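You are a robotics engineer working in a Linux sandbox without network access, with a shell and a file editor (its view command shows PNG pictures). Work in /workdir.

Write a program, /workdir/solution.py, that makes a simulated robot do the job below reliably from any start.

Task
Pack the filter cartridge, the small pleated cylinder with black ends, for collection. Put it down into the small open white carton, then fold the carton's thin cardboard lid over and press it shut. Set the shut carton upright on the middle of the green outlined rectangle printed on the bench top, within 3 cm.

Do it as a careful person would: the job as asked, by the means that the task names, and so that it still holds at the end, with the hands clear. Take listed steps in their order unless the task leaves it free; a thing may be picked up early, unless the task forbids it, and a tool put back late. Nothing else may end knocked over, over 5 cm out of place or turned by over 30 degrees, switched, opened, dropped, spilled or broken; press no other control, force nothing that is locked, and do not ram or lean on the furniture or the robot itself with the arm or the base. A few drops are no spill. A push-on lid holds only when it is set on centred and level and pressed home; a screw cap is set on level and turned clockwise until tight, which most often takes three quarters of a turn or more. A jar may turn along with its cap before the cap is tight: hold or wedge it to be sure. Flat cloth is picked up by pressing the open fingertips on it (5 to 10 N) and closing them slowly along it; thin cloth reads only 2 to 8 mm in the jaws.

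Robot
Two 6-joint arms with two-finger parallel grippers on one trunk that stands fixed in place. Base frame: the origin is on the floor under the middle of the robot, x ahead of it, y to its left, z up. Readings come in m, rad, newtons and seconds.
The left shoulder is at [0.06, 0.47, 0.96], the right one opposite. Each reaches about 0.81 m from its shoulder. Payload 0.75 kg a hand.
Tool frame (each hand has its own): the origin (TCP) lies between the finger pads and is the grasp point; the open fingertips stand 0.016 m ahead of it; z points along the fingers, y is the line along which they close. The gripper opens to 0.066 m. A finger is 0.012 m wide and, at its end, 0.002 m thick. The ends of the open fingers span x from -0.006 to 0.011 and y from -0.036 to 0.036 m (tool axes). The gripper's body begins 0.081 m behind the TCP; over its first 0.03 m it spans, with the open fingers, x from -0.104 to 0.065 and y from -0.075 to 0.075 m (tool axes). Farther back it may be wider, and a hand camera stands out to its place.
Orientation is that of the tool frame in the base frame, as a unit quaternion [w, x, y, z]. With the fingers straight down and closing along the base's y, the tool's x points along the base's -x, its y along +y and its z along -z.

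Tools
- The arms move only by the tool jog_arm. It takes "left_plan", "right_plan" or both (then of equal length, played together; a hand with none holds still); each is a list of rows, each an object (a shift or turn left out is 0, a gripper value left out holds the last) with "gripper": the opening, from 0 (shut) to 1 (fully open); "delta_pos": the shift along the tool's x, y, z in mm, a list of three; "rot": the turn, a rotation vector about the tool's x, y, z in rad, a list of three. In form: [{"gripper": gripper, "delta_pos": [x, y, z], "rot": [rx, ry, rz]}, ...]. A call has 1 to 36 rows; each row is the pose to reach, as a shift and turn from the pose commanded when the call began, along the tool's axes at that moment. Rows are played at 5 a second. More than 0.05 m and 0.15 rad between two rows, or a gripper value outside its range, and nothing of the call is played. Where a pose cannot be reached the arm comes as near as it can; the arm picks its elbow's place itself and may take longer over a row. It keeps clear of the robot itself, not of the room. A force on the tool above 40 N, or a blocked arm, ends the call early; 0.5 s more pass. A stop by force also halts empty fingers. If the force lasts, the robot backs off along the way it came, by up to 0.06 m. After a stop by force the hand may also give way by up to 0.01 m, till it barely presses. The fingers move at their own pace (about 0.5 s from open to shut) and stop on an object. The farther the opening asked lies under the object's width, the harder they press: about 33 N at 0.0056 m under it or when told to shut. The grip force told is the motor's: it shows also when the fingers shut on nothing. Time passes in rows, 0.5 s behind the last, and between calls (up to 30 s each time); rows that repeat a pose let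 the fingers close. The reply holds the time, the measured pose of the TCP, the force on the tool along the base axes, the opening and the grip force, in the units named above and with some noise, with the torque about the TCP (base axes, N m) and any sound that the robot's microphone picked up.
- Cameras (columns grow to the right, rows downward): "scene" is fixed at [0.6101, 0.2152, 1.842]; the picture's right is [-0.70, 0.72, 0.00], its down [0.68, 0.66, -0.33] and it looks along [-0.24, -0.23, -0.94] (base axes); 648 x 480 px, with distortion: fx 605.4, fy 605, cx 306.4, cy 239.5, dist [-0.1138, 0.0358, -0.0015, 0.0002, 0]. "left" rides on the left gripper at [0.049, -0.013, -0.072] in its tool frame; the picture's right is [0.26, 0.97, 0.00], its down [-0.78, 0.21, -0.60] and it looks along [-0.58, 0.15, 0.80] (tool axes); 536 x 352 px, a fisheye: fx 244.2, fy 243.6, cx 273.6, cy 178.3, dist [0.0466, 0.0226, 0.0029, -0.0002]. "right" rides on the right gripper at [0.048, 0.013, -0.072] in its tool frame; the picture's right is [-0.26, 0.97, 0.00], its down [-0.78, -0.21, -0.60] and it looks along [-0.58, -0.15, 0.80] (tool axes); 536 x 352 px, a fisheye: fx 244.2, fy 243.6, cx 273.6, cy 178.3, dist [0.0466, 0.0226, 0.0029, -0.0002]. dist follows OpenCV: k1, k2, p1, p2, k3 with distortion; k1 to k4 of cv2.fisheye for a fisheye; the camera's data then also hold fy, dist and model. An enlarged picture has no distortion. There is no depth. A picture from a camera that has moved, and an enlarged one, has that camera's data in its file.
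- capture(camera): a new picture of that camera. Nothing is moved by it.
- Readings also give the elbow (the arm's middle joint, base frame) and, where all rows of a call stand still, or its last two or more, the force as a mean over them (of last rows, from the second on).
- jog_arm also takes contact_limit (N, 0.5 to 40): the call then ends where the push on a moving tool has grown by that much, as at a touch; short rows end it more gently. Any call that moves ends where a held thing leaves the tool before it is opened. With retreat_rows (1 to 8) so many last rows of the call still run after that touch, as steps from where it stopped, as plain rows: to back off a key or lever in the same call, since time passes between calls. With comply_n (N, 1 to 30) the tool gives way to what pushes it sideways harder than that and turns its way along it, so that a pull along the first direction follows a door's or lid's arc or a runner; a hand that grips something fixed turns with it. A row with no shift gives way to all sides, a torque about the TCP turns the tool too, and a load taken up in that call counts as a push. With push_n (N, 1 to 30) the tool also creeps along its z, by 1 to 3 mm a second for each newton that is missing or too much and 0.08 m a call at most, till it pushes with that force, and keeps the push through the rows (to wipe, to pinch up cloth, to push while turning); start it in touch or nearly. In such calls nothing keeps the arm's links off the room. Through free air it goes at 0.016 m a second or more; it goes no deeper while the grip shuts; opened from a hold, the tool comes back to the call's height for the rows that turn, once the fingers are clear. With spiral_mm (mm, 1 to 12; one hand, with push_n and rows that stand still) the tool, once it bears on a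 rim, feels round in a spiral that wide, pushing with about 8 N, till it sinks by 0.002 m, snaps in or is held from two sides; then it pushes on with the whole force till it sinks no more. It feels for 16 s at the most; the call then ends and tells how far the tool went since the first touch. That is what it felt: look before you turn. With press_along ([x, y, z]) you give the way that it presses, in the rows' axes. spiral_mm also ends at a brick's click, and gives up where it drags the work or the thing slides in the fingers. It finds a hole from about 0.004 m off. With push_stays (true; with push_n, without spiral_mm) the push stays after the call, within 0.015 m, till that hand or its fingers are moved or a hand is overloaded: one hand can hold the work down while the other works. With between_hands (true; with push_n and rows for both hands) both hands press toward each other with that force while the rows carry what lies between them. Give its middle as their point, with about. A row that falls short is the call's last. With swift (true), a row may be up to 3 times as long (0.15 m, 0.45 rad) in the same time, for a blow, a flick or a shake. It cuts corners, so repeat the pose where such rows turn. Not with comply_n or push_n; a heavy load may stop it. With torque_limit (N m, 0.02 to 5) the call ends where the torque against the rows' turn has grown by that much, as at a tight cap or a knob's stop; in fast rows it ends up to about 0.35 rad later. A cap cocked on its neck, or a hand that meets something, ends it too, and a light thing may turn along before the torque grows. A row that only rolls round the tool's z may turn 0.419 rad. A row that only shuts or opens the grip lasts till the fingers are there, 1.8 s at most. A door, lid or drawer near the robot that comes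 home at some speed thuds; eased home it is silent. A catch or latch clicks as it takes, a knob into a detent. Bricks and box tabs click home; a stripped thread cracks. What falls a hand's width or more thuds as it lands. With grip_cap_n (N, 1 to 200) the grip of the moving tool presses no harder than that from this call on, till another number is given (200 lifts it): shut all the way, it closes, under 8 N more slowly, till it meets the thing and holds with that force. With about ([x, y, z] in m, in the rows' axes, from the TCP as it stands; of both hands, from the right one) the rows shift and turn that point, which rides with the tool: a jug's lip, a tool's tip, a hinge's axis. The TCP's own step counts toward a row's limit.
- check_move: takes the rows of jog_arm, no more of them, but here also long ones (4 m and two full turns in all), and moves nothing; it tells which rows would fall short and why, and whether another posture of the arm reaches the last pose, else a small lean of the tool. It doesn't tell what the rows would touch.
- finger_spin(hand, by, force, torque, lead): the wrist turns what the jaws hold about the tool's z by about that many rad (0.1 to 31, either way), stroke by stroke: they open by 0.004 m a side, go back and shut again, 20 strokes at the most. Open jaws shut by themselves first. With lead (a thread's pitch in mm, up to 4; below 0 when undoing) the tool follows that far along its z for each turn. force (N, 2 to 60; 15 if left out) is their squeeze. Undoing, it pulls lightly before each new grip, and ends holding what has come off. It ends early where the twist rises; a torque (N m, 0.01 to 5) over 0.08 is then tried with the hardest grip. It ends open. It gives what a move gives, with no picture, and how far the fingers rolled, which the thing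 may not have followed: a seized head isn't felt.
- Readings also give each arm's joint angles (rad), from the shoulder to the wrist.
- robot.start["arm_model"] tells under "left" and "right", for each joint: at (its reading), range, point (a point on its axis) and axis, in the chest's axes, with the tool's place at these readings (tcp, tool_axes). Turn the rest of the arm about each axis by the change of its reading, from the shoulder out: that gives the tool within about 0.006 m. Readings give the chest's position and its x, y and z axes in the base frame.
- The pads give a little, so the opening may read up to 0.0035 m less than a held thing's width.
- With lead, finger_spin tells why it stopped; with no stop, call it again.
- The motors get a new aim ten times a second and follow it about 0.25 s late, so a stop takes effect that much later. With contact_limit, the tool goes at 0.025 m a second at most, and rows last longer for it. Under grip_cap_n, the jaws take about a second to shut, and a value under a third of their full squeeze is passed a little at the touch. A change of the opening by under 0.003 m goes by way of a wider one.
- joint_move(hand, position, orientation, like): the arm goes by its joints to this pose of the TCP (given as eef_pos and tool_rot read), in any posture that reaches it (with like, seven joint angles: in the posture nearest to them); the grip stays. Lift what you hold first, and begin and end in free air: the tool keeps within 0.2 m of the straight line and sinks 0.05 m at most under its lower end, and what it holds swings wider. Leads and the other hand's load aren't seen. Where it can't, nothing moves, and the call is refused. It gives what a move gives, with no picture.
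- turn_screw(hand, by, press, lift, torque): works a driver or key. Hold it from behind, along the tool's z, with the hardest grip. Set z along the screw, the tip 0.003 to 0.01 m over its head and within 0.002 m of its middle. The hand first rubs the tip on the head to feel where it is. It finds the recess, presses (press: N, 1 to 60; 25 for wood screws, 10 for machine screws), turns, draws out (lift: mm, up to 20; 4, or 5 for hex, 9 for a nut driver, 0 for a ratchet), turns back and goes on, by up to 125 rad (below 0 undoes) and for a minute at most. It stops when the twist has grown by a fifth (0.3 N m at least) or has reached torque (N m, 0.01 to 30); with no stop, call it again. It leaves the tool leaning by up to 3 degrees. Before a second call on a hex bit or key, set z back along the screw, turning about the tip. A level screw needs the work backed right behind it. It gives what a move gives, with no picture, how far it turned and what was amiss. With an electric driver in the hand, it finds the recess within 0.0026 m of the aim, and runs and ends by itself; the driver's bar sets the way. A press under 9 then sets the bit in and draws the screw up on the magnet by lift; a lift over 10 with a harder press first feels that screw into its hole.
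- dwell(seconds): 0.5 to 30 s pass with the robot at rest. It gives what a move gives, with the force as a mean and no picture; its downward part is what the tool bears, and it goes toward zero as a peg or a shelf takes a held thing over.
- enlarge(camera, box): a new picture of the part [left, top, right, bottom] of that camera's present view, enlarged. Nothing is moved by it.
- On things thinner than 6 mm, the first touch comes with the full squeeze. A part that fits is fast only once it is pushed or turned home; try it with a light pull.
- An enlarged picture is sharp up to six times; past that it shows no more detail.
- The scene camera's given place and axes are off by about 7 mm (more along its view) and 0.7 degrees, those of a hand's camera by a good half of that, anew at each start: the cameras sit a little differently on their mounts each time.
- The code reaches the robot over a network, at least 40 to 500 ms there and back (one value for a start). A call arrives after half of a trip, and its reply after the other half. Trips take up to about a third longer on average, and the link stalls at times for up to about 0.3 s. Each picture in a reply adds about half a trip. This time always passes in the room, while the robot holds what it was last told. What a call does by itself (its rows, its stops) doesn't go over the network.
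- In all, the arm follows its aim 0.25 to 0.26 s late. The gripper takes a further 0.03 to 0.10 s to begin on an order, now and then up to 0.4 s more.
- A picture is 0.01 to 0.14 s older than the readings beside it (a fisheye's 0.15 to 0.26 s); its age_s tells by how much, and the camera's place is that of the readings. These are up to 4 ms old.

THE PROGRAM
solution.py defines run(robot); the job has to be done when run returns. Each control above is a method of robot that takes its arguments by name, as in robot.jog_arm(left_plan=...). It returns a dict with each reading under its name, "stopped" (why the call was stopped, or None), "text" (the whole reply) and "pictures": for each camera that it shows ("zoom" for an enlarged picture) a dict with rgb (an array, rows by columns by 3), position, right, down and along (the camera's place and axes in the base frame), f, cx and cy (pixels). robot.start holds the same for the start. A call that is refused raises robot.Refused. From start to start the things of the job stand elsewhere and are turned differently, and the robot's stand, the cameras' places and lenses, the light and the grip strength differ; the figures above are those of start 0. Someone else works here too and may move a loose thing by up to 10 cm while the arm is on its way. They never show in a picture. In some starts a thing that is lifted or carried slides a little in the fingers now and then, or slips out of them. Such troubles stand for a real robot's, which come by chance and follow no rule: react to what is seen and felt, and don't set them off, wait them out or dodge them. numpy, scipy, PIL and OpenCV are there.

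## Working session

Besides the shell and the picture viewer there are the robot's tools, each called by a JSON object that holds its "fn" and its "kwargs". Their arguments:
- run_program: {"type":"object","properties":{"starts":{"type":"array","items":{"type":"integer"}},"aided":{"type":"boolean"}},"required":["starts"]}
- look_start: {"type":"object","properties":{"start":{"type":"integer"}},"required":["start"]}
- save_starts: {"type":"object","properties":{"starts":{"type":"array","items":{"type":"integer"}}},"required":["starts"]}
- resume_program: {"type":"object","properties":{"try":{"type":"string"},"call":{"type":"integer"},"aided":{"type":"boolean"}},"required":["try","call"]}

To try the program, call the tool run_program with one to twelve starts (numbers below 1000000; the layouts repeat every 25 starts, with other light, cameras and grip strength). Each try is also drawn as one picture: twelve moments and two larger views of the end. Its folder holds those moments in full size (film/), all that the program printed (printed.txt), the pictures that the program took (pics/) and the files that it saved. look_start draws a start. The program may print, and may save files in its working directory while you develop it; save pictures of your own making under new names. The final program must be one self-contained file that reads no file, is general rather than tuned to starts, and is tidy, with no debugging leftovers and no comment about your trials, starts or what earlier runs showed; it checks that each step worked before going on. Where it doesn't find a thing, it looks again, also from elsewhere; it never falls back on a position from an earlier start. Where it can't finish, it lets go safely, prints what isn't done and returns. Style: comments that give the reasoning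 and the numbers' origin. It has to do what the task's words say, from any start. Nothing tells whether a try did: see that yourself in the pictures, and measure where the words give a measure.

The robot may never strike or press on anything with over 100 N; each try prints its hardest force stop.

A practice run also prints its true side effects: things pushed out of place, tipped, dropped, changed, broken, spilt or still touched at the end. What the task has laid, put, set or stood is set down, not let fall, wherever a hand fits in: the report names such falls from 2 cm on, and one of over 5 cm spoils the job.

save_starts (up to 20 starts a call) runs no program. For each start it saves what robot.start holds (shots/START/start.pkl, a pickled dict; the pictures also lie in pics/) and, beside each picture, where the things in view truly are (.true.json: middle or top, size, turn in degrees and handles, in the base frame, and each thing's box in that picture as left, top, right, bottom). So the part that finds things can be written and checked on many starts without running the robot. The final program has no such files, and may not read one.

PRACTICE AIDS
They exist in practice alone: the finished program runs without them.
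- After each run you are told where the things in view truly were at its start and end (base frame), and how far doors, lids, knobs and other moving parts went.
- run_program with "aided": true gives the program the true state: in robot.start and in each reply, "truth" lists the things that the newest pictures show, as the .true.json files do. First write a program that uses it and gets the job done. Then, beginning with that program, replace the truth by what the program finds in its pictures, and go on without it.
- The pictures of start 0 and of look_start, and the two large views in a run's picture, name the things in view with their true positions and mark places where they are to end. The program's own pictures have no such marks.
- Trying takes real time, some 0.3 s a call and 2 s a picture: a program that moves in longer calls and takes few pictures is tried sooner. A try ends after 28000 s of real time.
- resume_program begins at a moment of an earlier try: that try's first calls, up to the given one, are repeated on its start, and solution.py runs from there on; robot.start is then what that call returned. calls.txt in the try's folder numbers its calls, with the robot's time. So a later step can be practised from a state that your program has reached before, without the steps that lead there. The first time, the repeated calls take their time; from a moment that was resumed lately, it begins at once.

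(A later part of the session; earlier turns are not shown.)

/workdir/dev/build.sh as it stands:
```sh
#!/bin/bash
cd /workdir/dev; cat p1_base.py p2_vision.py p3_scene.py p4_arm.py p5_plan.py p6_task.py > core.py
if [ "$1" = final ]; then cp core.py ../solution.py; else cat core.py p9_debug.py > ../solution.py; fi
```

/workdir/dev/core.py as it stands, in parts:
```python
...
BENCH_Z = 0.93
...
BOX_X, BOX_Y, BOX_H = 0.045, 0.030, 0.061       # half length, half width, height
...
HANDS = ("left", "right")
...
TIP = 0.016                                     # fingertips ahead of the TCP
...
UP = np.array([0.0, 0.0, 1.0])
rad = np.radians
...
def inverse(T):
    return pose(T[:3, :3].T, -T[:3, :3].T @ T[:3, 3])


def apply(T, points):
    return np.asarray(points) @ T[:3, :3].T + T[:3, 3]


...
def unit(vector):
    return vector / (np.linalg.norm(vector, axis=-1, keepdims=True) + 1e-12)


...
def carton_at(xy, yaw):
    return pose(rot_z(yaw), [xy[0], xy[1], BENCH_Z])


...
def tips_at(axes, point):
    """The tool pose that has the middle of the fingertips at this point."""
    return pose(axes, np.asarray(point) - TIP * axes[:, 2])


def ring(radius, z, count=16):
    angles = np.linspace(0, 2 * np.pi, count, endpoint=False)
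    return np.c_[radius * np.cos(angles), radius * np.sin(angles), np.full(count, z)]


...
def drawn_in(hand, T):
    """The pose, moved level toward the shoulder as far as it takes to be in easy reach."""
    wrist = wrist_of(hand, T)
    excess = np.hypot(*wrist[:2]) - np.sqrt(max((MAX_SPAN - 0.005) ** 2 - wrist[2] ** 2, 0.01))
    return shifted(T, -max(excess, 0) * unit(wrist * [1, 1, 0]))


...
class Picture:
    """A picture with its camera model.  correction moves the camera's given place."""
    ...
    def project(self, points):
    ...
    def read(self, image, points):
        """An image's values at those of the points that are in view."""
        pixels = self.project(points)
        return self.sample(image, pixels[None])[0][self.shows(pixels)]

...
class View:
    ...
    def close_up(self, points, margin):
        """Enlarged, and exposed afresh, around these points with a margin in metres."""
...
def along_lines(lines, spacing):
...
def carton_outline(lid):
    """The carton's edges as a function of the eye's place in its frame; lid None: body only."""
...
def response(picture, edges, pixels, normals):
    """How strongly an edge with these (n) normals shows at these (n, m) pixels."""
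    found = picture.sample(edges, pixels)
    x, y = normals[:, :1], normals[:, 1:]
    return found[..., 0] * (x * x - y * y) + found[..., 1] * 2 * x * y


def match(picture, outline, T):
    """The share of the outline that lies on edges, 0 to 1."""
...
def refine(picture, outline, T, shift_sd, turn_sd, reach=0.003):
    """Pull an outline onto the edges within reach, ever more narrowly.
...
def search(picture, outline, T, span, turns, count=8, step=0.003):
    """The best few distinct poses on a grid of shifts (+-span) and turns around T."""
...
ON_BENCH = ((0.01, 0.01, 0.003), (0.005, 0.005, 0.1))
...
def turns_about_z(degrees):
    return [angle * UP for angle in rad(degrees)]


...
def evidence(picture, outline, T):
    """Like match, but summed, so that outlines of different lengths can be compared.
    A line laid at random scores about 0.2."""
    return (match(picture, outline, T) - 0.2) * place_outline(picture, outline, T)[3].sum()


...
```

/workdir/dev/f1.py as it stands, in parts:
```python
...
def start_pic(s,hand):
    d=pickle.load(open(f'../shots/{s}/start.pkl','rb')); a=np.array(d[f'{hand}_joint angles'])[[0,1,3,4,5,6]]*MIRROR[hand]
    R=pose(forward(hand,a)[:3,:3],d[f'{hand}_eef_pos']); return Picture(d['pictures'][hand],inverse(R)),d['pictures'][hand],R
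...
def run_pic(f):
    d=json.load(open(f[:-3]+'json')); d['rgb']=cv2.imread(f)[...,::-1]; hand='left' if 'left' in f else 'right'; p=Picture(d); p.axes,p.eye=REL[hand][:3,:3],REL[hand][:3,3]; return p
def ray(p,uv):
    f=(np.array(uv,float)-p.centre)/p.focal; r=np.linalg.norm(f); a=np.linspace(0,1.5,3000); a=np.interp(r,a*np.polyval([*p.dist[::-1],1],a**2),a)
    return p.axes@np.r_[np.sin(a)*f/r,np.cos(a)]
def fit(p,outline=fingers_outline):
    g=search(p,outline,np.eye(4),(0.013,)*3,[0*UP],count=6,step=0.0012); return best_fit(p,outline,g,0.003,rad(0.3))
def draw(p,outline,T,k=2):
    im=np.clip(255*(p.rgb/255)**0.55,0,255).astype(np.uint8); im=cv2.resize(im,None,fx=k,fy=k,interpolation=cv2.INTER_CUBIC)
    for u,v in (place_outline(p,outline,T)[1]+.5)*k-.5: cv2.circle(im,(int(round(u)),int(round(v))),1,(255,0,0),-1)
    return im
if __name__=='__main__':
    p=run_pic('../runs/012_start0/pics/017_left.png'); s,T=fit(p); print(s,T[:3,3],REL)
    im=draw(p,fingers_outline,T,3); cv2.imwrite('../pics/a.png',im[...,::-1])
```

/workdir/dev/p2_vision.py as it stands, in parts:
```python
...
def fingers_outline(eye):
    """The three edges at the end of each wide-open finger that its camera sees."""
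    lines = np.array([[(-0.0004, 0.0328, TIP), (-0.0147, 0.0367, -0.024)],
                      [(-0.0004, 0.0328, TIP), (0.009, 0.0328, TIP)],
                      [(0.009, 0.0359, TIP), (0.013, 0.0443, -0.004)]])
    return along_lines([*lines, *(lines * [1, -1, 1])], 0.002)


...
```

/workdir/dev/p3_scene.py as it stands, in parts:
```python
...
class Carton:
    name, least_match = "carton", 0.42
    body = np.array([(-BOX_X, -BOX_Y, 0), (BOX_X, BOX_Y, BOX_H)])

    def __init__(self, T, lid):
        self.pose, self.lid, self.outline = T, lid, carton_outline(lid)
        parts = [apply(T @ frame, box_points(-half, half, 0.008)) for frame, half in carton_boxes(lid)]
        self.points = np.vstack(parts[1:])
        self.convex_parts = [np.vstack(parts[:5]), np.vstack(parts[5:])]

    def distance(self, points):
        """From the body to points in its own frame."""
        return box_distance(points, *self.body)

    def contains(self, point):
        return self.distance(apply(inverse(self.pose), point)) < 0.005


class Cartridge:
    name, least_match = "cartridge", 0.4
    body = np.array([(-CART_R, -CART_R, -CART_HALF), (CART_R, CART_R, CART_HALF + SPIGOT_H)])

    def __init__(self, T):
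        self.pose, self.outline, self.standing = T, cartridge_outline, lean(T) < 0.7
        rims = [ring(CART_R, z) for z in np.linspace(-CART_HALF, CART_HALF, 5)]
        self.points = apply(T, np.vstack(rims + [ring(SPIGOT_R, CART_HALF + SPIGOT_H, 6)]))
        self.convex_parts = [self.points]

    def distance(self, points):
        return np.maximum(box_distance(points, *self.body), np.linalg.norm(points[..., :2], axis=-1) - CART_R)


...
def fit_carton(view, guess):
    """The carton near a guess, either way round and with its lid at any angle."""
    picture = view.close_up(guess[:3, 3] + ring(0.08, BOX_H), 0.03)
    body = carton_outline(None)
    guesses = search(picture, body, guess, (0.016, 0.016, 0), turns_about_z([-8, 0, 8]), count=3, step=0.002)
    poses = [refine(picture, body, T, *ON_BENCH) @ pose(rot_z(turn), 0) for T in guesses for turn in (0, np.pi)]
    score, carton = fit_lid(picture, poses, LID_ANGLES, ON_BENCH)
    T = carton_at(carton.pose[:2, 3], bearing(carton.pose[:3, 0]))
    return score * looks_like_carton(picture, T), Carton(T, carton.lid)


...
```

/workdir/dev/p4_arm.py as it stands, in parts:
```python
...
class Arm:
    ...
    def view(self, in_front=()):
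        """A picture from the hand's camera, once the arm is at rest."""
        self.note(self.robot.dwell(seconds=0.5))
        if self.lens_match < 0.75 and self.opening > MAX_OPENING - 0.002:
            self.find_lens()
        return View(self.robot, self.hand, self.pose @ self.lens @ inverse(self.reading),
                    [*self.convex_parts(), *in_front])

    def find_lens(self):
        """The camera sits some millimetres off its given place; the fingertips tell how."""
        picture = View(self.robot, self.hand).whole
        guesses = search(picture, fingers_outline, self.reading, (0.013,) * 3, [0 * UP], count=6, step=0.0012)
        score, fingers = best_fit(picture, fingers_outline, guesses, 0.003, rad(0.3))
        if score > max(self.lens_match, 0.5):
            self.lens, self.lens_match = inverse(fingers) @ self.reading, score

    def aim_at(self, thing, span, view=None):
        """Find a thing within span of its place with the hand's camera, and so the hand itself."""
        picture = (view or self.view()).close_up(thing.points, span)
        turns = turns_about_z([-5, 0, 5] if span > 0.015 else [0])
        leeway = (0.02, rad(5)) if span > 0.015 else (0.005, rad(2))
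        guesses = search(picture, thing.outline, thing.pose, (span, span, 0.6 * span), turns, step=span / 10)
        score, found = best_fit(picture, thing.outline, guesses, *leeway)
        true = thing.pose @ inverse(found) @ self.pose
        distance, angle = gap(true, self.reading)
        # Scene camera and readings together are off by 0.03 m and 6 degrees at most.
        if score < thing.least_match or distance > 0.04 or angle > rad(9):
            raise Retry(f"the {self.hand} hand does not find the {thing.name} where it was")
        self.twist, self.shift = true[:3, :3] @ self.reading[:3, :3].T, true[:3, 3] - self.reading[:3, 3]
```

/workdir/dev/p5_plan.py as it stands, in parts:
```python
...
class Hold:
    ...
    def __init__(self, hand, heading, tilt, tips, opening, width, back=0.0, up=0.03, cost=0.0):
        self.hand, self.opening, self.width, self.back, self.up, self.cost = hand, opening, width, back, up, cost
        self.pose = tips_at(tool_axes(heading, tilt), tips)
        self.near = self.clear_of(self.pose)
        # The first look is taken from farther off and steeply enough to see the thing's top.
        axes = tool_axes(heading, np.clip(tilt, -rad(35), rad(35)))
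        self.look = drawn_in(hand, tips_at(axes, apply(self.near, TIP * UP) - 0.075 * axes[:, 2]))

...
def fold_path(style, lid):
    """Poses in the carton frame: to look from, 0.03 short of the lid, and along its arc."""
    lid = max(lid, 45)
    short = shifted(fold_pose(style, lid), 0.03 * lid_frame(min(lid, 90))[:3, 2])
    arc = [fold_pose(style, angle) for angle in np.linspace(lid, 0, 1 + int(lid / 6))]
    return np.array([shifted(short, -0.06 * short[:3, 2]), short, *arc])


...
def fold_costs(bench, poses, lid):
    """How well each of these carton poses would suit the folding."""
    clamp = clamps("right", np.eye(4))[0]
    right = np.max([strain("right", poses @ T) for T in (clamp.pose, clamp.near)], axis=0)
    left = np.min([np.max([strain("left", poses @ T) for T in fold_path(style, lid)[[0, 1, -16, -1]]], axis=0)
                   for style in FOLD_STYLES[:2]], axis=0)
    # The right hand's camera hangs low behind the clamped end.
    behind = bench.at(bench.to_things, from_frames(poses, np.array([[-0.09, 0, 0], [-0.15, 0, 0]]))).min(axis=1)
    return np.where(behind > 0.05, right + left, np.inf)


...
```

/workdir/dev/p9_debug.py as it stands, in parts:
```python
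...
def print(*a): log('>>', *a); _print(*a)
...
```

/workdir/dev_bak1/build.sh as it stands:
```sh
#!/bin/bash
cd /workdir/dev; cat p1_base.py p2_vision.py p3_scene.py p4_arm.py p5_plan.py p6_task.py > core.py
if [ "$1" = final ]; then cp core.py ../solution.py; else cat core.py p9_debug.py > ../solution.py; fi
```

View /workdir/pics/a.png

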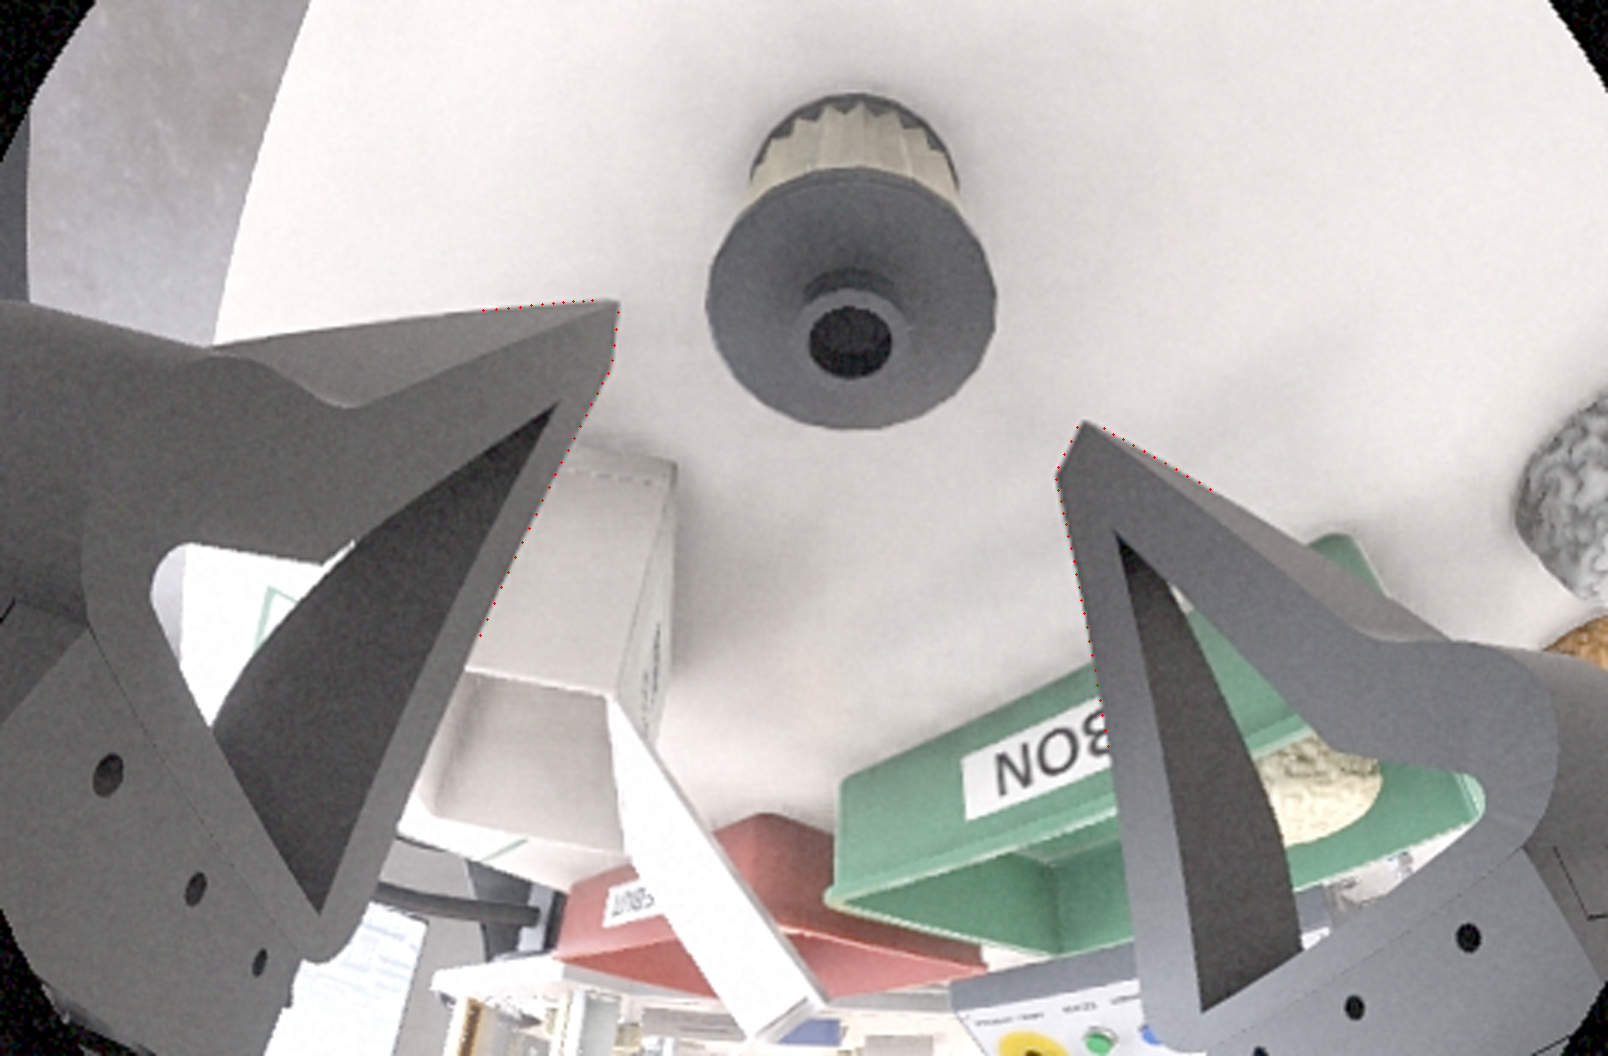

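```bash
cd /workdir/dev && export OMP_NUM_THREADS=1 OPENBLAS_NUM_THREADS=1; cat > f2.py <<'E'
exec(open('f1.py').read().split("if __name__")[0])
from scipy.optimize import minimize
p=run_pic('../runs/012_start0/pics/017_left.png'); s,T=fit(p); B=inverse(T); M=np.array([1,-1,1])
def tri(l,r):
    e=apply(B,p.eye); a=B[:3,:3]@ray(p,(np.array(l)+.5)/3-.5)*M; b=B[:3,:3]@ray(p,(np.array(r)+.5)/3-.5)
    t=np.linalg.lstsq(np.c_[a,-b],e-e*M,rcond=None)[0]; P,Q=e*M+t[0]*a,e+t[1]*b; print((P+Q)/2,np.linalg.norm(P-Q)); return (P+Q)/2
apex=tri((559,401),(1115,531)); bot=tri((320,915),(1201,1012)); up=tri((357,540),(1330,742)); be=tri((160,620),(1470,828)); ie=tri((362,910),(1140,1010)); tri((612,365),(1057,477)); tri((619,303),(1085,420))
def mk(lines):
    pts=along_lines([*lines,*(np.array(lines)*M)],0.002); return lambda eye: pts
old=[[(-0.0004, 0.0328, TIP), (-0.0147, 0.0367, -0.024)],[(-0.0004, 0.0328, TIP), (0.009, 0.0328, TIP)],[(0.009, 0.0359, TIP), (0.013, 0.0443, -0.004)]]
pics=[start_pic(s,h)[0] for s in range(40) for h in HANDS]
X=np.array([apex,bot,up,be])
def lines(X): return np.array(old+[[X[0],X[1]],[X[0],X[2]],[X[1],X[3]]])
for it in range(3):
    o=mk(lines(X)); F=[fit(q,o) for q in pics]; print(it,np.mean([f[0] for f in F]),np.min([f[0] for f in F]),np.mean([f[1][:3,3] for f in F],0),np.std([f[1][:3,3] for f in F],0))
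    E=[cv2.GaussianBlur(q.edges,(0,0),1.2) for q in pics]; t=np.linspace(.05,.95,14)[:,None]
    def cost(x):
        L=lines(X+x.reshape(-1,3)*1e-3)[3:]; L=np.r_[L,L*M]; P=np.vstack([a+t*(b-a) for a,b in L]); D=np.repeat(unit(L[:,1]-L[:,0]),14,0); c=0
        for q,e,(s,T) in zip(pics,E,F):
            u=q.project(apply(T,P)); al=unit(q.project(apply(T,P+1e-4*D))-u); c+=response(q,e,u[:,None],al[:,::-1]*[1,-1]).mean()
        return -c/len(pics)+2e-4*x@x
    r=minimize(cost,np.zeros(12),method='Powell',options=dict(xtol=0.03,maxfev=500)); X=X+r.x.reshape(-1,3)*1e-3; print(r.fun,X)
pickle.dump(lines(X),open('fl.pkl','wb'))
E
time python f2.py
```

```text
[ 0.0033  0.0346 -0.0026] 0.00023799676717153567
[-0.0168  0.0405 -0.0553] 0.0004217882254084985
[ 0.0138  0.0361 -0.0437] 0.0016593448772498339
[ 0.0177  0.0404 -0.0555] 0.00038985395054690026
[-0.0265  0.0408 -0.051 ] 0.0013239637532954892
[0.0006 0.0323 0.0139] 0.0008186456888090346
[0.0098 0.0325 0.0144] 7.124007242245959e-05
0 0.678745608818309 0.5164784043259792 [-0.0003  0.0002  0.0008] [0.0037 0.0023 0.0039]
-0.4142623869122957 [[ 0.0028  0.0349 -0.0014]
 [-0.0161  0.04   -0.0556]
 [ 0.0126  0.0382 -0.0452]
 [ 0.0187  0.0404 -0.0555]]
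1 0.6908869192273148 0.5275884537658664 [-0.0003  0.0002  0.0008] [0.0037 0.0023 0.0039]
-0.4205618808648381 [[ 0.0028  0.035  -0.0019]
 [-0.0159  0.0398 -0.0556]
 [ 0.0121  0.0386 -0.0444]
 [ 0.0197  0.0404 -0.0555]]
2 0.6950867061133328 0.5328131233407125 [-0.0003  0.0002  0.0008] [0.0037 0.0023 0.0039]
-0.42245001452491315 [[ 0.0029  0.0349 -0.0018]
 [-0.0159  0.0398 -0.0557]
 [ 0.0119  0.0387 -0.0443]
 [ 0.0196  0.0405 -0.0555]]
real	0m34.543s
user	0m33.014s
sys	0m2.049s
```

```bash
cd /workdir/dev && export OMP_NUM_THREADS=1 OPENBLAS_NUM_THREADS=1; python - <<'E'
def sub(f,a,b):
    s=open(f).read(); assert s.count(a)==1,(f,a); open(f,'w').write(s.replace(a,b))
sub('p2_vision.py','''    """The three edges at the end of each wide-open finger that its camera sees."""''','''    """The wide-open fingers as their camera sees them: three edges of the tip, three of the window."""''')
sub('p2_vision.py','''(0.013, 0.0443, -0.004)]])''','''(0.013, 0.0443, -0.004)],
                      [(0.0029, 0.0349, -0.0018), (-0.0159, 0.0398, -0.0557)],
                      [(0.0029, 0.0349, -0.0018), (0.0119, 0.0387, -0.0443)],
                      [(-0.0159, 0.0398, -0.0557), (0.0196, 0.0405, -0.0555)]])''')
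E
./build.sh; cat > f3.py <<'E'
exec(open('f1.py').read().split("if __name__")[0])
np.set_printoptions(precision=1)
for run in sorted(glob.glob('../runs/01[12]_*')):
  for hand in HANDS:
    out=[]
    for f in sorted(glob.glob(f'{run}/pics/*_{hand}.png')):
        s,T=fit(run_pic(f)); out.append('%.2f%s'%(s,T[:3,3]*1e3))
    print(run[8:],hand,' '.join(out))
E
python f3.py
```

```text
011_start18 left 0.72[ 1.2 -0.4  2.5] 0.57[ 1.2 -0.4  2.6] 0.56[ 1.2 -0.4  2.6] 0.61[ 1.2 -0.4  2.5] 0.60[ 1.2 -0.4  2.5] 0.32[-13.   14.3  17.1] 0.30[-10.2  14.3   7.1] 0.62[ 1.2 -0.3  2.6] 0.61[ 1.2 -0.3  2.6]
011_start18 right 0.70[-1.6  6.4 -3.2] 0.62[-1.6  6.4 -3.2] 0.62[-1.6  6.4 -3.2] 0.33[ -8.  -13.7   9.6] 0.65[-1.6  6.4 -3.2] 0.65[-1.6  6.4 -3.2] 0.32[ -7.8 -13.7   9.3] 0.66[-1.6  6.4 -3.2] 0.66[-1.6  6.4 -3.2] 0.73[-1.6  6.4 -3.2] 0.72[-1.6  6.4 -3.2] 0.72[-1.6  6.4 -3.2] 0.73[-1.6  6.4 -3.2] 0.39[-8.6  5.7 -1.8]
012_start0 left 0.70[4.8 1.  4. ] 0.70[4.8 1.  4. ] 0.69[4.8 1.  4. ] 0.74[4.8 1.  4. ] 0.74[4.8 1.  4. ] 0.73[4.8 1.  4. ] 0.70[4.6 1.1 4.2] 0.26[ -9.  -12.4   8. ] 0.70[4.8 1.  4. ] 0.25[-11.7 -11.1   9. ] 0.71[4.7 1.  4.1] 0.31[-11.2 -11.9   8.5] 0.69[4.7 1.  4.1] 0.72[4.7 1.  4.1] 0.29[-6.8 -8.9  7.3] 0.27[-6.5 -9.3  7. ] 0.64[4.6 1.1 4.2]
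012_start0 right 0.71[-4.   0.   1.3] 0.70[-4.   0.   1.3] 0.70[-4.   0.   1.3] 0.74[-4.   0.   1.4] 0.71[-4.   0.   1.3] 0.45[-11.4  -1.4   3.3]
012_start1 left 0.65[ 0.  -3.8  4.1] 0.72[ 0.  -3.8  4. ] 0.71[ 0.  -3.8  4.1] 0.20[-11.9   1.3  13.3] 0.67[-0.1 -3.8  4.3] 0.66[-0.1 -3.7  4.2] 0.31[-11.   11.    7.1] 0.31[-11.   10.9   7.3] 0.61[-0.2 -3.7  4.2]
012_start1 right 0.59[-0.3  0.6  0.5] 0.67[-0.2  0.6  0.5] 0.67[-0.2  0.6  0.5] 0.72[-0.2  0.6  0.5] 0.72[-0.2  0.6  0.5] 0.72[-0.2  0.6  0.5] 0.44[-6.8 -0.9  2.3]
012_start2 left 0.70[-3.7 -4.4 10.1] 0.64[-3.7 -4.4 10.2] 0.64[-3.7 -4.4 10.2] 0.19[-12.2   2.5   4.2] 0.27[-14.1  14.6  -1.2]
012_start2 right 0.72[ 3.9  3.4 -3. ]
012_start3 left 0.72[-2.  -3.5  4.1] 0.69[-2.  -3.5  4.1] 0.70[-2.  -3.5  4.1] 0.74[-2.  -3.5  4.1] 0.32[-14.1  10.8   7. ] 0.31[-14.2  10.7   7.3] 0.63[-2.2 -3.5  4.3]
012_start3 right 0.68[-1.3  3.8  2.8] 0.64[-1.2  3.8  2.8] 0.67[-1.3  3.8  2.8] 0.68[-1.3  3.7  2.9] 0.68[-1.3  3.8  2.8] 0.64[-1.3  3.8  2.8] 0.69[-1.3  3.8  2.8] 0.69[-1.2  3.8  2.8] 0.41[-12.    3.2 -14. ]
```

```bash
cd /workdir/dev && export OMP_NUM_THREADS=1 OPENBLAS_NUM_THREADS=1; python - <<'E'
def sub(f,a,b):
    s=open(f).read(); assert s.count(a)==1,(f,a); open(f,'w').write(s.replace(a,b))
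sub('p4_arm.py','self.lens_match < 0.75 and','self.lens_match < 0.6 and')
sub('p4_arm.py','max(self.lens_match, 0.5)','max(self.lens_match, 0.48)')
E
./build.sh; ls ../runs/012_start2/pics/ | tail -12; cat > c1.py <<'E'
exec(open('f1.py').read().split("if __name__")[0])
np.set_printoptions(precision=1)
def load(f):
    d=json.load(open(f[:-3]+'json')); d['rgb']=cv2.imread(f)[...,::-1]; return d
fs=sorted(glob.glob('../runs/012_start2/pics/04*_zoom.png'))
p=Picture(load(fs[1])); G=carton_at((0.457,0.078),rad(14)); body=carton_outline(None); ims=[]
for o in (body,carton_outline(130),carton_outline(135)):
  for T in search(p,o,G,(0.02,0.02,0),turns_about_z([-8,0,8]),count=6,step=0.002):
    U=refine(p,o,T,*ON_BENCH); print((T-G)[:3,3]*1e3,(U-G)[:3,3]*1e3,'%.2f'%match(p,o,U),[(l,round(evidence(p,carton_outline(l),refine(p,carton_outline(l),U,*ON_BENCH)))) for l in (130,135,140,145)])
  print()
T=refine(p,carton_outline(135),G,*ON_BENCH)
cv2.imwrite('../pics/a.png',np.hstack([draw(p,carton_outline(135),T,1.3),np.dstack([cv2.resize(np.linalg.norm(p.edges,axis=2)*255,None,fx=1.3,fy=1.3).astype(np.uint8)]*3)])[...,::-1])
E
python c1.py
```

```text
025_zoom.json
025_zoom.png
039_scene.json
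039_scene.png
040_zoom.json
040_zoom.png
041_zoom.json
041_zoom.png
043_zoom.json
043_zoom.png
044_zoom.json
044_zoom.png
[ 0. -2.  0.] [ 0.3 -0.5 -7. ] 0.68 [(130, 163), (135, 187), (140, 150), (145, 140)]
[  4. -14.   0.] [  3.6 -12.9  -4.2] 0.43 [(130, 98), (135, 89), (140, 98), (145, 116)]
[6. 0. 0.] [ 2.8 -0.3 -4. ] 0.59 [(130, 162), (135, 186), (140, 149), (145, 144)]
[ 12. -12.   0.] [ 11.4 -11.7  -0.6] 0.34 [(130, 26), (135, 35), (140, 39), (145, 38)]
[ 2. -8.  0.] [ 2.  -6.9 -6.3] 0.49 [(130, 97), (135, 111), (140, 122), (145, 136)]
[  8. -12.   0.] [  5.8 -12.4  -0.4] 0.38 [(130, 94), (135, 83), (140, 101), (145, 87)]

[ 0. -2.  0.] [ 0.4 -0.6 -6.8] 0.61 [(130, 162), (135, 187), (140, 139), (145, 145)]
[4. 0. 0.] [ 0.4 -0.6 -6.8] 0.61 [(130, 162), (135, 187), (140, 139), (145, 145)]
[ 2. -8.  0.] [ 1.9 -6.6 -8.3] 0.45 [(130, 101), (135, 112), (140, 127), (145, 137)]
[8. 0. 0.] [ 3.  -0.8  1.1] 0.48 [(130, 151), (135, 185), (140, 141), (145, 144)]
[10. -8.  0.] [ 7.9 -7.7 -1.9] 0.33 [(130, 55), (135, 53), (140, 56), (145, 96)]
[  6. -10.   0.] [ 2.6 -8.9 -8.6] 0.44 [(130, 90), (135, 98), (140, 87), (145, 130)]

[ 0. -2.  0.] [  0.3  -0.1 -10.4] 0.69 [(130, 160), (135, 188), (140, 150), (145, 144)]
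[ 2. -6.  0.] [ 1.2 -3.6 -7.2] 0.50 [(130, 164), (135, 186), (140, 139), (145, 123)]
[  4. -14.   0.] [  3.3 -12.4  -8.5] 0.42 [(130, 100), (135, 93), (140, 99), (145, 116)]
[  2. -10.   0.] [ 2.5 -9.  -7.5] 0.46 [(130, 88), (135, 100), (140, 105), (145, 132)]
[ 12. -12.   0.] [  9.4 -12.2   0.1] 0.30 [(130, 47), (135, 47), (140, 60), (145, 70)]
[  8. -12.   0.] [  4.3 -12.4  -4.5] 0.36 [(130, 98), (135, 89), (140, 101), (145, 112)]
```

View /workdir/pics/a.png

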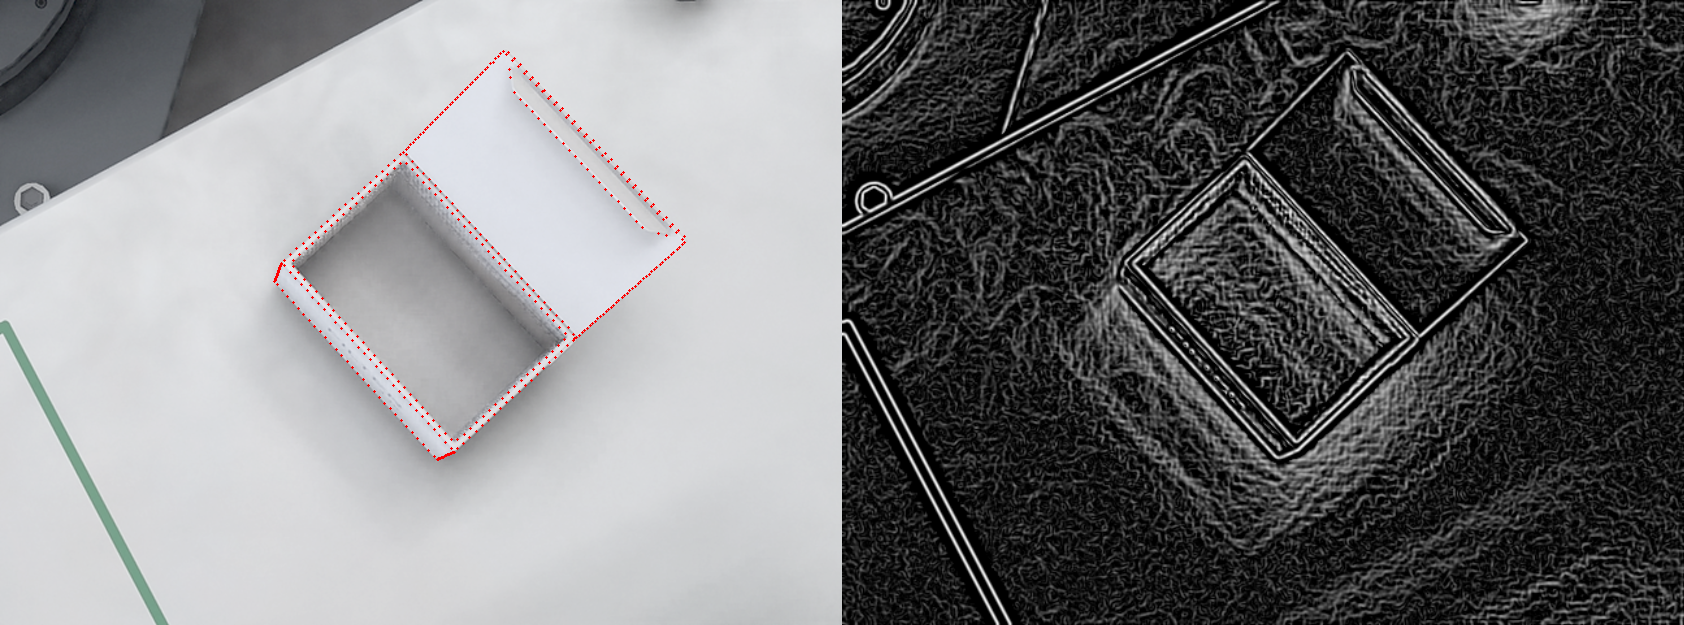

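```bash
cd /workdir/dev && export OMP_NUM_THREADS=1 OPENBLAS_NUM_THREADS=1; python - <<'E'
def sub(f,a,b):
    s=open(f).read(); assert s.count(a)==1,(f,a); open(f,'w').write(s.replace(a,b))
sub('p3_scene.py','''    """The carton near a guess, either way round and with its lid at any angle."""
    picture = view.close_up(guess[:3, 3] + ring(0.08, BOX_H), 0.03)
    body = carton_outline(None)
    guesses = search(picture, body, guess, (0.016, 0.016, 0), turns_about_z([-8, 0, 8]), count=3, step=0.002)
''','''    """The carton near a guess, either way round and with its lid at any angle.

    The open lid looks much like a shut carton, so the search reaches a lid's length."""
    picture = view.close_up(guess[:3, 3] + ring(0.11, BOX_H), 0.03)
    body = carton_outline(None)
    guesses = search(picture, body, guess, (0.07, 0.07, 0), turns_about_z([-10, -5, 0, 5, 10]), count=5, step=0.002)
''')
sub('p3_scene.py','name, least_match = "carton", 0.42','name, least_match, turns = "carton", 0.42, (-5, 0, 5)')
sub('p3_scene.py','name, least_match = "cartridge", 0.4','name, least_match, turns = "cartridge", 0.4, (0,)')
sub('p4_arm.py','turns_about_z([-5, 0, 5] if span > 0.015 else [0])','turns_about_z(thing.turns if span > 0.015 else [0])')
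sub('p5_plan.py','fold_path(style, lid)[[0, 1, -16, -1]]','fold_path(style, lid)[[0, 1, 5, -1]]')
sub('p5_plan.py','''        self.look = drawn_in(hand, tips_at(axes, apply(self.near, TIP * UP) - 0.075 * axes[:, 2]))''','''        self.look = drawn_in(hand, tips_at(axes, [*tips[:2], BENCH_Z + 0.03] - 0.125 * axes[:, 2]))''')
E
./build.sh; time python s1.py "range(25)" '' 3
```

```text
0 (0.51,0.08,-58) k(0.50,0.20) CARTO l w2 t30 c0.2 n25 h16 ->(0.50,0.36,-30) | IN l w36 t-15 c0.1 n16 h16 | CARTO l w2 t15 c0.3 n17 h16 ->(0.50,0.14,45) | FOLD c0.7 0.0 deliver 15 n18 4s
9 (0.37,-0.06,-111) k(0.40,0.18) CARTO l w2 t-45 c0.2 n26 h16 ->(0.40,0.32,-90) | CARTO l w2 t-15 c0.2 n26 h16 ->(0.40,0.06,75) | IN l w36 t-15 c0.7 n16 h1 | FOLD c0.5 0.0 deliver 60 n19 7s
10 (0.45,-0.06,62) k(0.45,0.16) CARTO r w60 t58 c0.6 n15 h16 ->(0.52,0.08,30) | CARTO l w2 t-15 c1.5 n16 h16 ->(0.54,0.30,30) | IN l w36 t-15 c0.1 n18 h16 | CARTO l w2 t15 c0.3 n13 h16 ->(0.50,0.14,45) | FOLD c0.6 0.0 deliver 0 n23 5s
13 (0.42,0.06,-22) k(0.46,0.14) CARTO l w2 t30 c0.2 n20 h16 ->(0.46,0.30,0) | IN l w36 t-15 c0.1 n15 h1 | CARTO l w2 t-15 c0.2 n16 h16 ->(0.46,0.08,15) | FOLD c0.4 0.0 deliver -15 n18 4s
16 (0.47,0.03,-171) k(0.40,0.13) CARTO l w2 t30 c0.3 n23 h16 ->(0.46,0.32,0) | IN l w36 t0 c0.0 n18 h16 | CARTO l w2 t0 c0.2 n13 h16 ->(0.40,0.18,45) | FOLD c0.4 0.0 deliver 15 n20 6s
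20 (0.48,-0.01,-130) k(0.40,0.12) CARTO l w2 t30 c1.1 n19 h16 ->(0.46,0.26,-105) | IN l w36 t0 c0.0 n16 h16 | CARTO l w2 t0 c0.2 n20 h16 ->(0.46,0.14,75) | FOLD c0.4 0.0 deliver 60 n20 4s
23 (0.30,0.07,-5) k(0.33,0.15) CARTO l w2 t0 c0.2 n14 h16 ->(0.36,0.04,105) | CARTO l w2 t-15 c0.2 n7 h16 ->(0.36,0.02,75) | IN l w36 t-15 c0.3 n17 h1 | FOLD c0.5 0.0 deliver 75 n14 5s
25 25 [ 0  0  1 17  6  1]
real	0m54.073s
user	1m46.454s
sys	0m0.255s
```

{"fn": "run_program", "kwargs": {"starts": [2,4,5,6,7,8], "aided": true}}

```text
start 2: the program ran to its end; ended at 177 s after 109 calls; force stops 0; side effects: none; picture: runs/013_start2/film.png
truly, at the start (base frame, m): filter cartridge middle [0.384, 0.24, 0.955], turned -179.0 degrees; small white carton top [0.429, -0.004, 0.934], turned -57.0 degrees; small white carton lid middle [0.471, 0.023, 1.016], turned to 130.0 degrees (shut 0.0, open 150.0); small white carton middle [0.429, -0.004, 0.96], turned -57.0 degrees; green pick-up mark top [0.465, -0.165, 0.93], turned -90.0 degrees
truly, at the end (base frame, m): small white carton lid middle [0.471, -0.165, 0.992], turned to -0.0 degrees (shut 0.0, open 150.0); small white carton middle [0.471, -0.163, 0.96], turned -15.0 degrees; round dummy cheese middle [0.685, 0.492, 0.963], turned -90.0 degrees
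truly, parts that move: small white carton lid turns from 0 (shut) to 150 (open) degrees: 130 at the start, -0 to 132.8 on the way, -0 at the end; top right drawer slides from 0 (shut) to 380 (open) mm: 0 at the start, 0 to 0 on the way, 0 at the end; second right drawer slides from 0 (shut) to 380 (open) mm: 0 at the start, 0 to 0 on the way, 0 at the end
Moving the carton with the left hand.
Putting the cartridge in with the left hand.
Folding the lid over.
Setting the carton on the rectangle.
Done: the shut carton stands 7 mm from the rectangle's middle.

start 4: the program ran to its end; ended at 179 s after 112 calls; force stops 0; side effects: none; picture: runs/013_start4/film.png
truly, at the start (base frame, m): filter cartridge middle [0.402, 0.164, 0.955], turned -164.0 degrees; small white carton top [0.307, 0.028, 0.934], turned -96.0 degrees; small white carton lid middle [0.357, 0.023, 1.016], turned to 130.0 degrees (shut 0.0, open 150.0); small white carton middle [0.307, 0.028, 0.96], turned -96.0 degrees; green pick-up mark top [0.365, -0.215, 0.93], turned -90.0 degrees; ash grey dummy cheese middle [0.523, 0.215, 0.947], turned -90.0 degrees; undersized dummy cheese middle [0.553, -0.16, 0.947], turned -90.0 degrees; round dummy cheese middle [0.563, 0.085, 0.954], turned -90.0 degrees; reject tray middle [0.553, -0.2, 0.955], turned -90.0 degrees; pass tray middle [0.553, 0.04, 0.955], turned -90.0 degrees; top right drawer middle [0.429, -0.045, 0.798], slid to 0.0 (shut 0.0, open 0.38)
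truly, at the end (base frame, m): small white carton top [0.369, -0.215, 0.934], turned 58.0 degrees; small white carton lid middle [0.37, -0.216, 0.992], turned to -0.0 degrees (shut 0.0, open 150.0); small white carton middle [0.369, -0.215, 0.96], turned 58.0 degrees; green pick-up mark top [0.365, -0.215, 0.93], turned -90.0 degrees; round dummy cheese middle [0.538, 0.49, 0.963], turned -90.0 degrees; wire rack middle [0.588, 0.42, 0.936], turned -89.0 degrees; round dummy cheese middle [0.638, 0.485, 0.962], turned -60.0 degrees; ash grey dummy cheese middle [0.523, 0.215, 0.947], turned -90.0 degrees; reject tray middle [0.553, -0.2, 0.955], turned -90.0 degrees
truly, parts that move: small white carton lid turns from 0 (shut) to 150 (open) degrees: 130 at the start, -0 to 130.1 on the way, -0 at the end; top right drawer slides from 0 (shut) to 380 (open) mm: 0 at the start, 0 to 0 on the way, 0 at the end; second right drawer slides from 0 (shut) to 380 (open) mm: 0 at the start, 0 to 0 on the way, 0 at the end
Moving the carton with the left hand.
Putting the cartridge in with the left hand.
Folding the lid over.
Setting the carton on the rectangle.
Done: the shut carton stands 4 mm from the rectangle's middle.

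start 5: the program ran to its end; ended at 182 s after 109 calls; force stops 0; side effects: none; picture: runs/013_start5/film.png
truly, at the start (base frame, m): filter cartridge middle [0.352, 0.31, 0.955], turned -146.0 degrees; small white carton top [0.339, 0.14, 0.934], turned -30.0 degrees; small white carton lid middle [0.364, 0.183, 1.016], turned to 130.0 degrees (shut 0.0, open 150.0); small white carton middle [0.339, 0.14, 0.96], turned -30.0 degrees; green pick-up mark top [0.415, -0.115, 0.93], turned -90.0 degrees; ash grey dummy cheese middle [0.568, 0.315, 0.947], turned -90.0 degrees; round dummy cheese middle [0.583, 0.59, 0.963], turned -90.0 degrees; round dummy cheese middle [0.608, 0.185, 0.954], turned -90.0 degrees; wire rack middle [0.633, 0.52, 0.936], turned -89.0 degrees; pass tray middle [0.598, 0.14, 0.955], turned -90.0 degrees; flat orange dummy cheese middle [0.698, 0.3, 0.944], turned -90.0 degrees; round dummy cheese middle [0.683, 0.585, 0.962], turned -60.0 degrees
truly, at the end (base frame, m): small white carton top [0.417, -0.114, 0.934], turned 72.0 degrees; small white carton lid middle [0.419, -0.114, 0.992], turned to -0.0 degrees (shut 0.0, open 150.0); small white carton middle [0.417, -0.114, 0.96], turned 72.0 degrees; green pick-up mark top [0.415, -0.115, 0.93], turned -90.0 degrees; round dummy cheese middle [0.583, 0.59, 0.963], turned -90.0 degrees; ash grey dummy cheese middle [0.568, 0.315, 0.947], turned -90.0 degrees; wire rack middle [0.633, 0.52, 0.936], turned -89.0 degrees; tall white dummy cheese middle [0.558, 0.74, 0.959], turned -90.0 degrees
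truly, parts that move: small white carton lid turns from 0 (shut) to 150 (open) degrees: 130 at the start, -0 to 130.1 on the way, -0 at the end; top right drawer slides from 0 (shut) to 380 (open) mm: 0 at the start, 0 to 0 on the way, 0 at the end; second right drawer slides from 0 (shut) to 380 (open) mm: 0 at the start, 0 to 0 on the way, 0 at the end
Moving the carton with the left hand.
Putting the cartridge in with the left hand.
Folding the lid over.
Setting the carton on the rectangle.
Done: the shut carton stands 3 mm from the rectangle's middle.

start 6: the program ran to its end; ended at 160 s after 113 calls; force stops 0; side effects: none; picture: runs/013_start6/film.png
truly, at the start (base frame, m): filter cartridge middle [0.406, 0.199, 0.955], turned -124.0 degrees; small white carton top [0.354, 0.11, 0.934], turned -167.0 degrees; small white carton lid middle [0.365, 0.061, 1.016], turned to 130.0 degrees (shut 0.0, open 150.0); small white carton middle [0.354, 0.11, 0.96], turned -167.0 degrees; green pick-up mark top [0.365, -0.165, 0.93], turned -90.0 degrees; ash grey dummy cheese middle [0.57, 0.232, 0.947], turned -90.0 degrees; round dummy cheese middle [0.61, 0.102, 0.954], turned -90.0 degrees; pass tray middle [0.6, 0.057, 0.955], turned -90.0 degrees; undersized dummy cheese middle [0.6, -0.143, 0.947], turned -90.0 degrees; top right drawer middle [0.429, 0.005, 0.798], slid to 0.0 (shut 0.0, open 0.38); reject tray middle [0.6, -0.183, 0.955], turned -90.0 degrees; flat orange dummy cheese middle [0.7, 0.217, 0.944], turned -90.0 degrees
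truly, at the end (base frame, m): small white carton top [0.371, -0.166, 0.934], turned 88.0 degrees; small white carton lid middle [0.373, -0.166, 0.992], turned to -0.0 degrees (shut 0.0, open 150.0); small white carton middle [0.371, -0.166, 0.96], turned 88.0 degrees; green pick-up mark top [0.365, -0.165, 0.93], turned -90.0 degrees; round dummy cheese middle [0.585, 0.507, 0.963], turned -90.0 degrees; tall white dummy cheese middle [0.56, 0.657, 0.959], turned -90.0 degrees; wire rack middle [0.635, 0.437, 0.936], turned -89.0 degrees; ash grey dummy cheese middle [0.57, 0.232, 0.947], turned -90.0 degrees; round dummy cheese middle [0.685, 0.502, 0.962], turned -60.0 degrees
truly, parts that move: small white carton lid turns from 0 (shut) to 150 (open) degrees: 130 at the start, -0 to 130.1 on the way, -0 at the end; top right drawer slides from 0 (shut) to 380 (open) mm: 0 at the start, 0 to 0 on the way, 0 at the end; second right drawer slides from 0 (shut) to 380 (open) mm: 0 at the start, 0 to 0 on the way, 0 at the end
Moving the carton with the left hand.
Putting the cartridge in with the left hand.
Folding the lid over.
Setting the carton on the rectangle.
Done: the shut carton stands 7 mm from the rectangle's middle.

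start 7: the program ran to its end; ended at 160 s after 110 calls; force stops 0; side effects: none; picture: runs/013_start7/film.png
truly, at the start (base frame, m): filter cartridge middle [0.363, 0.228, 0.955], turned -45.0 degrees; small white carton top [0.38, 0.12, 0.934], turned -24.0 degrees; small white carton lid middle [0.401, 0.166, 1.016], turned to 130.0 degrees (shut 0.0, open 150.0); small white carton middle [0.38, 0.12, 0.96], turned -24.0 degrees; green pick-up mark top [0.365, -0.165, 0.93], turned -90.0 degrees; ash grey dummy cheese middle [0.57, 0.302, 0.947], turned -90.0 degrees; round dummy cheese middle [0.61, 0.172, 0.954], turned -90.0 degrees; pass tray middle [0.6, 0.127, 0.955], turned -90.0 degrees; top right drawer middle [0.429, 0.005, 0.798], slid to 0.0 (shut 0.0, open 0.38)
truly, at the end (base frame, m): small white carton top [0.365, -0.166, 0.934], turned 91.0 degrees; small white carton lid middle [0.366, -0.166, 0.992], turned to -0.0 degrees (shut 0.0, open 150.0); small white carton middle [0.365, -0.166, 0.96], turned 91.0 degrees; green pick-up mark top [0.365, -0.165, 0.93], turned -90.0 degrees; round dummy cheese middle [0.585, 0.577, 0.963], turned -90.0 degrees; ash grey dummy cheese middle [0.57, 0.302, 0.947], turned -90.0 degrees; wire rack middle [0.635, 0.507, 0.936], turned -89.0 degrees; tall white dummy cheese middle [0.56, 0.727, 0.959], turned -90.0 degrees
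truly, parts that move: small white carton lid turns from 0 (shut) to 150 (open) degrees: 130 at the start, -0 to 130.1 on the way, -0 at the end; top right drawer slides from 0 (shut) to 380 (open) mm: 0 at the start, 0 to 0 on the way, 0 at the end; second right drawer slides from 0 (shut) to 380 (open) mm: 0 at the start, 0 to 0 on the way, 0 at the end
Moving the carton with the left hand.
Putting the cartridge in with the left hand.
Folding the lid over.
Setting the carton on the rectangle.
Done: the shut carton stands 4 mm from the rectangle's middle.

start 8: the program ran to its end; ended at 670 s after 561 calls; force stops 0; side effects: none; picture: runs/013_start8/film.png
truly, at the start (base frame, m): filter cartridge middle [0.27, 0.057, 0.955], turned 180.0 degrees; small white carton top [0.414, 0.127, 0.934], turned 89.0 degrees; small white carton lid middle [0.364, 0.128, 1.016], turned to 130.0 degrees (shut 0.0, open 150.0); small white carton middle [0.414, 0.127, 0.96], turned 89.0 degrees; green pick-up mark top [0.365, -0.165, 0.93], turned -90.0 degrees; ash grey dummy cheese middle [0.608, 0.265, 0.947], turned -90.0 degrees; round dummy cheese middle [0.648, 0.135, 0.954], turned -90.0 degrees; pass tray middle [0.638, 0.09, 0.955], turned -90.0 degrees; top right drawer middle [0.429, 0.005, 0.798], slid to 0.0 (shut 0.0, open 0.38)
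truly, at the end (base frame, m): small white carton top [0.367, -0.163, 0.934], turned 105.0 degrees; small white carton lid middle [0.369, -0.163, 0.992], turned to -0.0 degrees (shut 0.0, open 150.0); small white carton middle [0.367, -0.163, 0.96], turned 105.0 degrees; green pick-up mark top [0.365, -0.165, 0.93], turned -90.0 degrees; round dummy cheese middle [0.623, 0.54, 0.963], turned -90.0 degrees; tall white dummy cheese middle [0.598, 0.69, 0.959], turned -90.0 degrees; ash grey dummy cheese middle [0.608, 0.265, 0.947], turned -90.0 degrees; wire rack middle [0.673, 0.47, 0.936], turned -89.0 degrees
truly, parts that move: small white carton lid turns from 0 (shut) to 150 (open) degrees: 130 at the start, -0 to 131.8 on the way, -0 at the end; top right drawer slides from 0 (shut) to 380 (open) mm: 0 at the start, 0 to 0 on the way, 0 at the end; second right drawer slides from 0 (shut) to 380 (open) mm: 0 at the start, 0 to 0 on the way, 0 at the end; gauge power key slides from 0 (shut) to 2 (open) mm: -0 at the start, -0 to -0 on the way, -0 at the end
Putting the cartridge in with the left hand.
Looking again: the left hand does not find the cartridge where it was.
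Moving the carton with the left hand.
Putting the cartridge in with the left hand.
Folding the lid over.
Looking again: the left hand does not find the carton where it was.
Folding the lid over.
Looking again: the left hand does not find the carton where it was.
Moving the carton with the left hand.
Folding the lid over.
Looking again: the left hand does not find the carton where it was.
Folding the lid over.
Looking again: the left hand does not find the carton where it was.
Moving the carton with the left hand.
Folding the lid over.
Looking again: the left hand does not find the carton where it was.
Folding the lid over.
Looking again: the left hand does not find the carton where it was.
Moving the carton with the left hand.
Folding the lid over.
Looking again: the left hand does not find the carton where it was.
Moving the carton with the left hand.
Folding the lid over.
Looking again: the left hand does not find the carton where it was.
Folding the lid over.
Looking again: the left hand does not find the carton where it was.
Moving the carton with the left hand.
Folding the lid over.
Setting the carton on the rectangle.
Done: the shut carton stands 4 mm from the rectangle's middle.
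```

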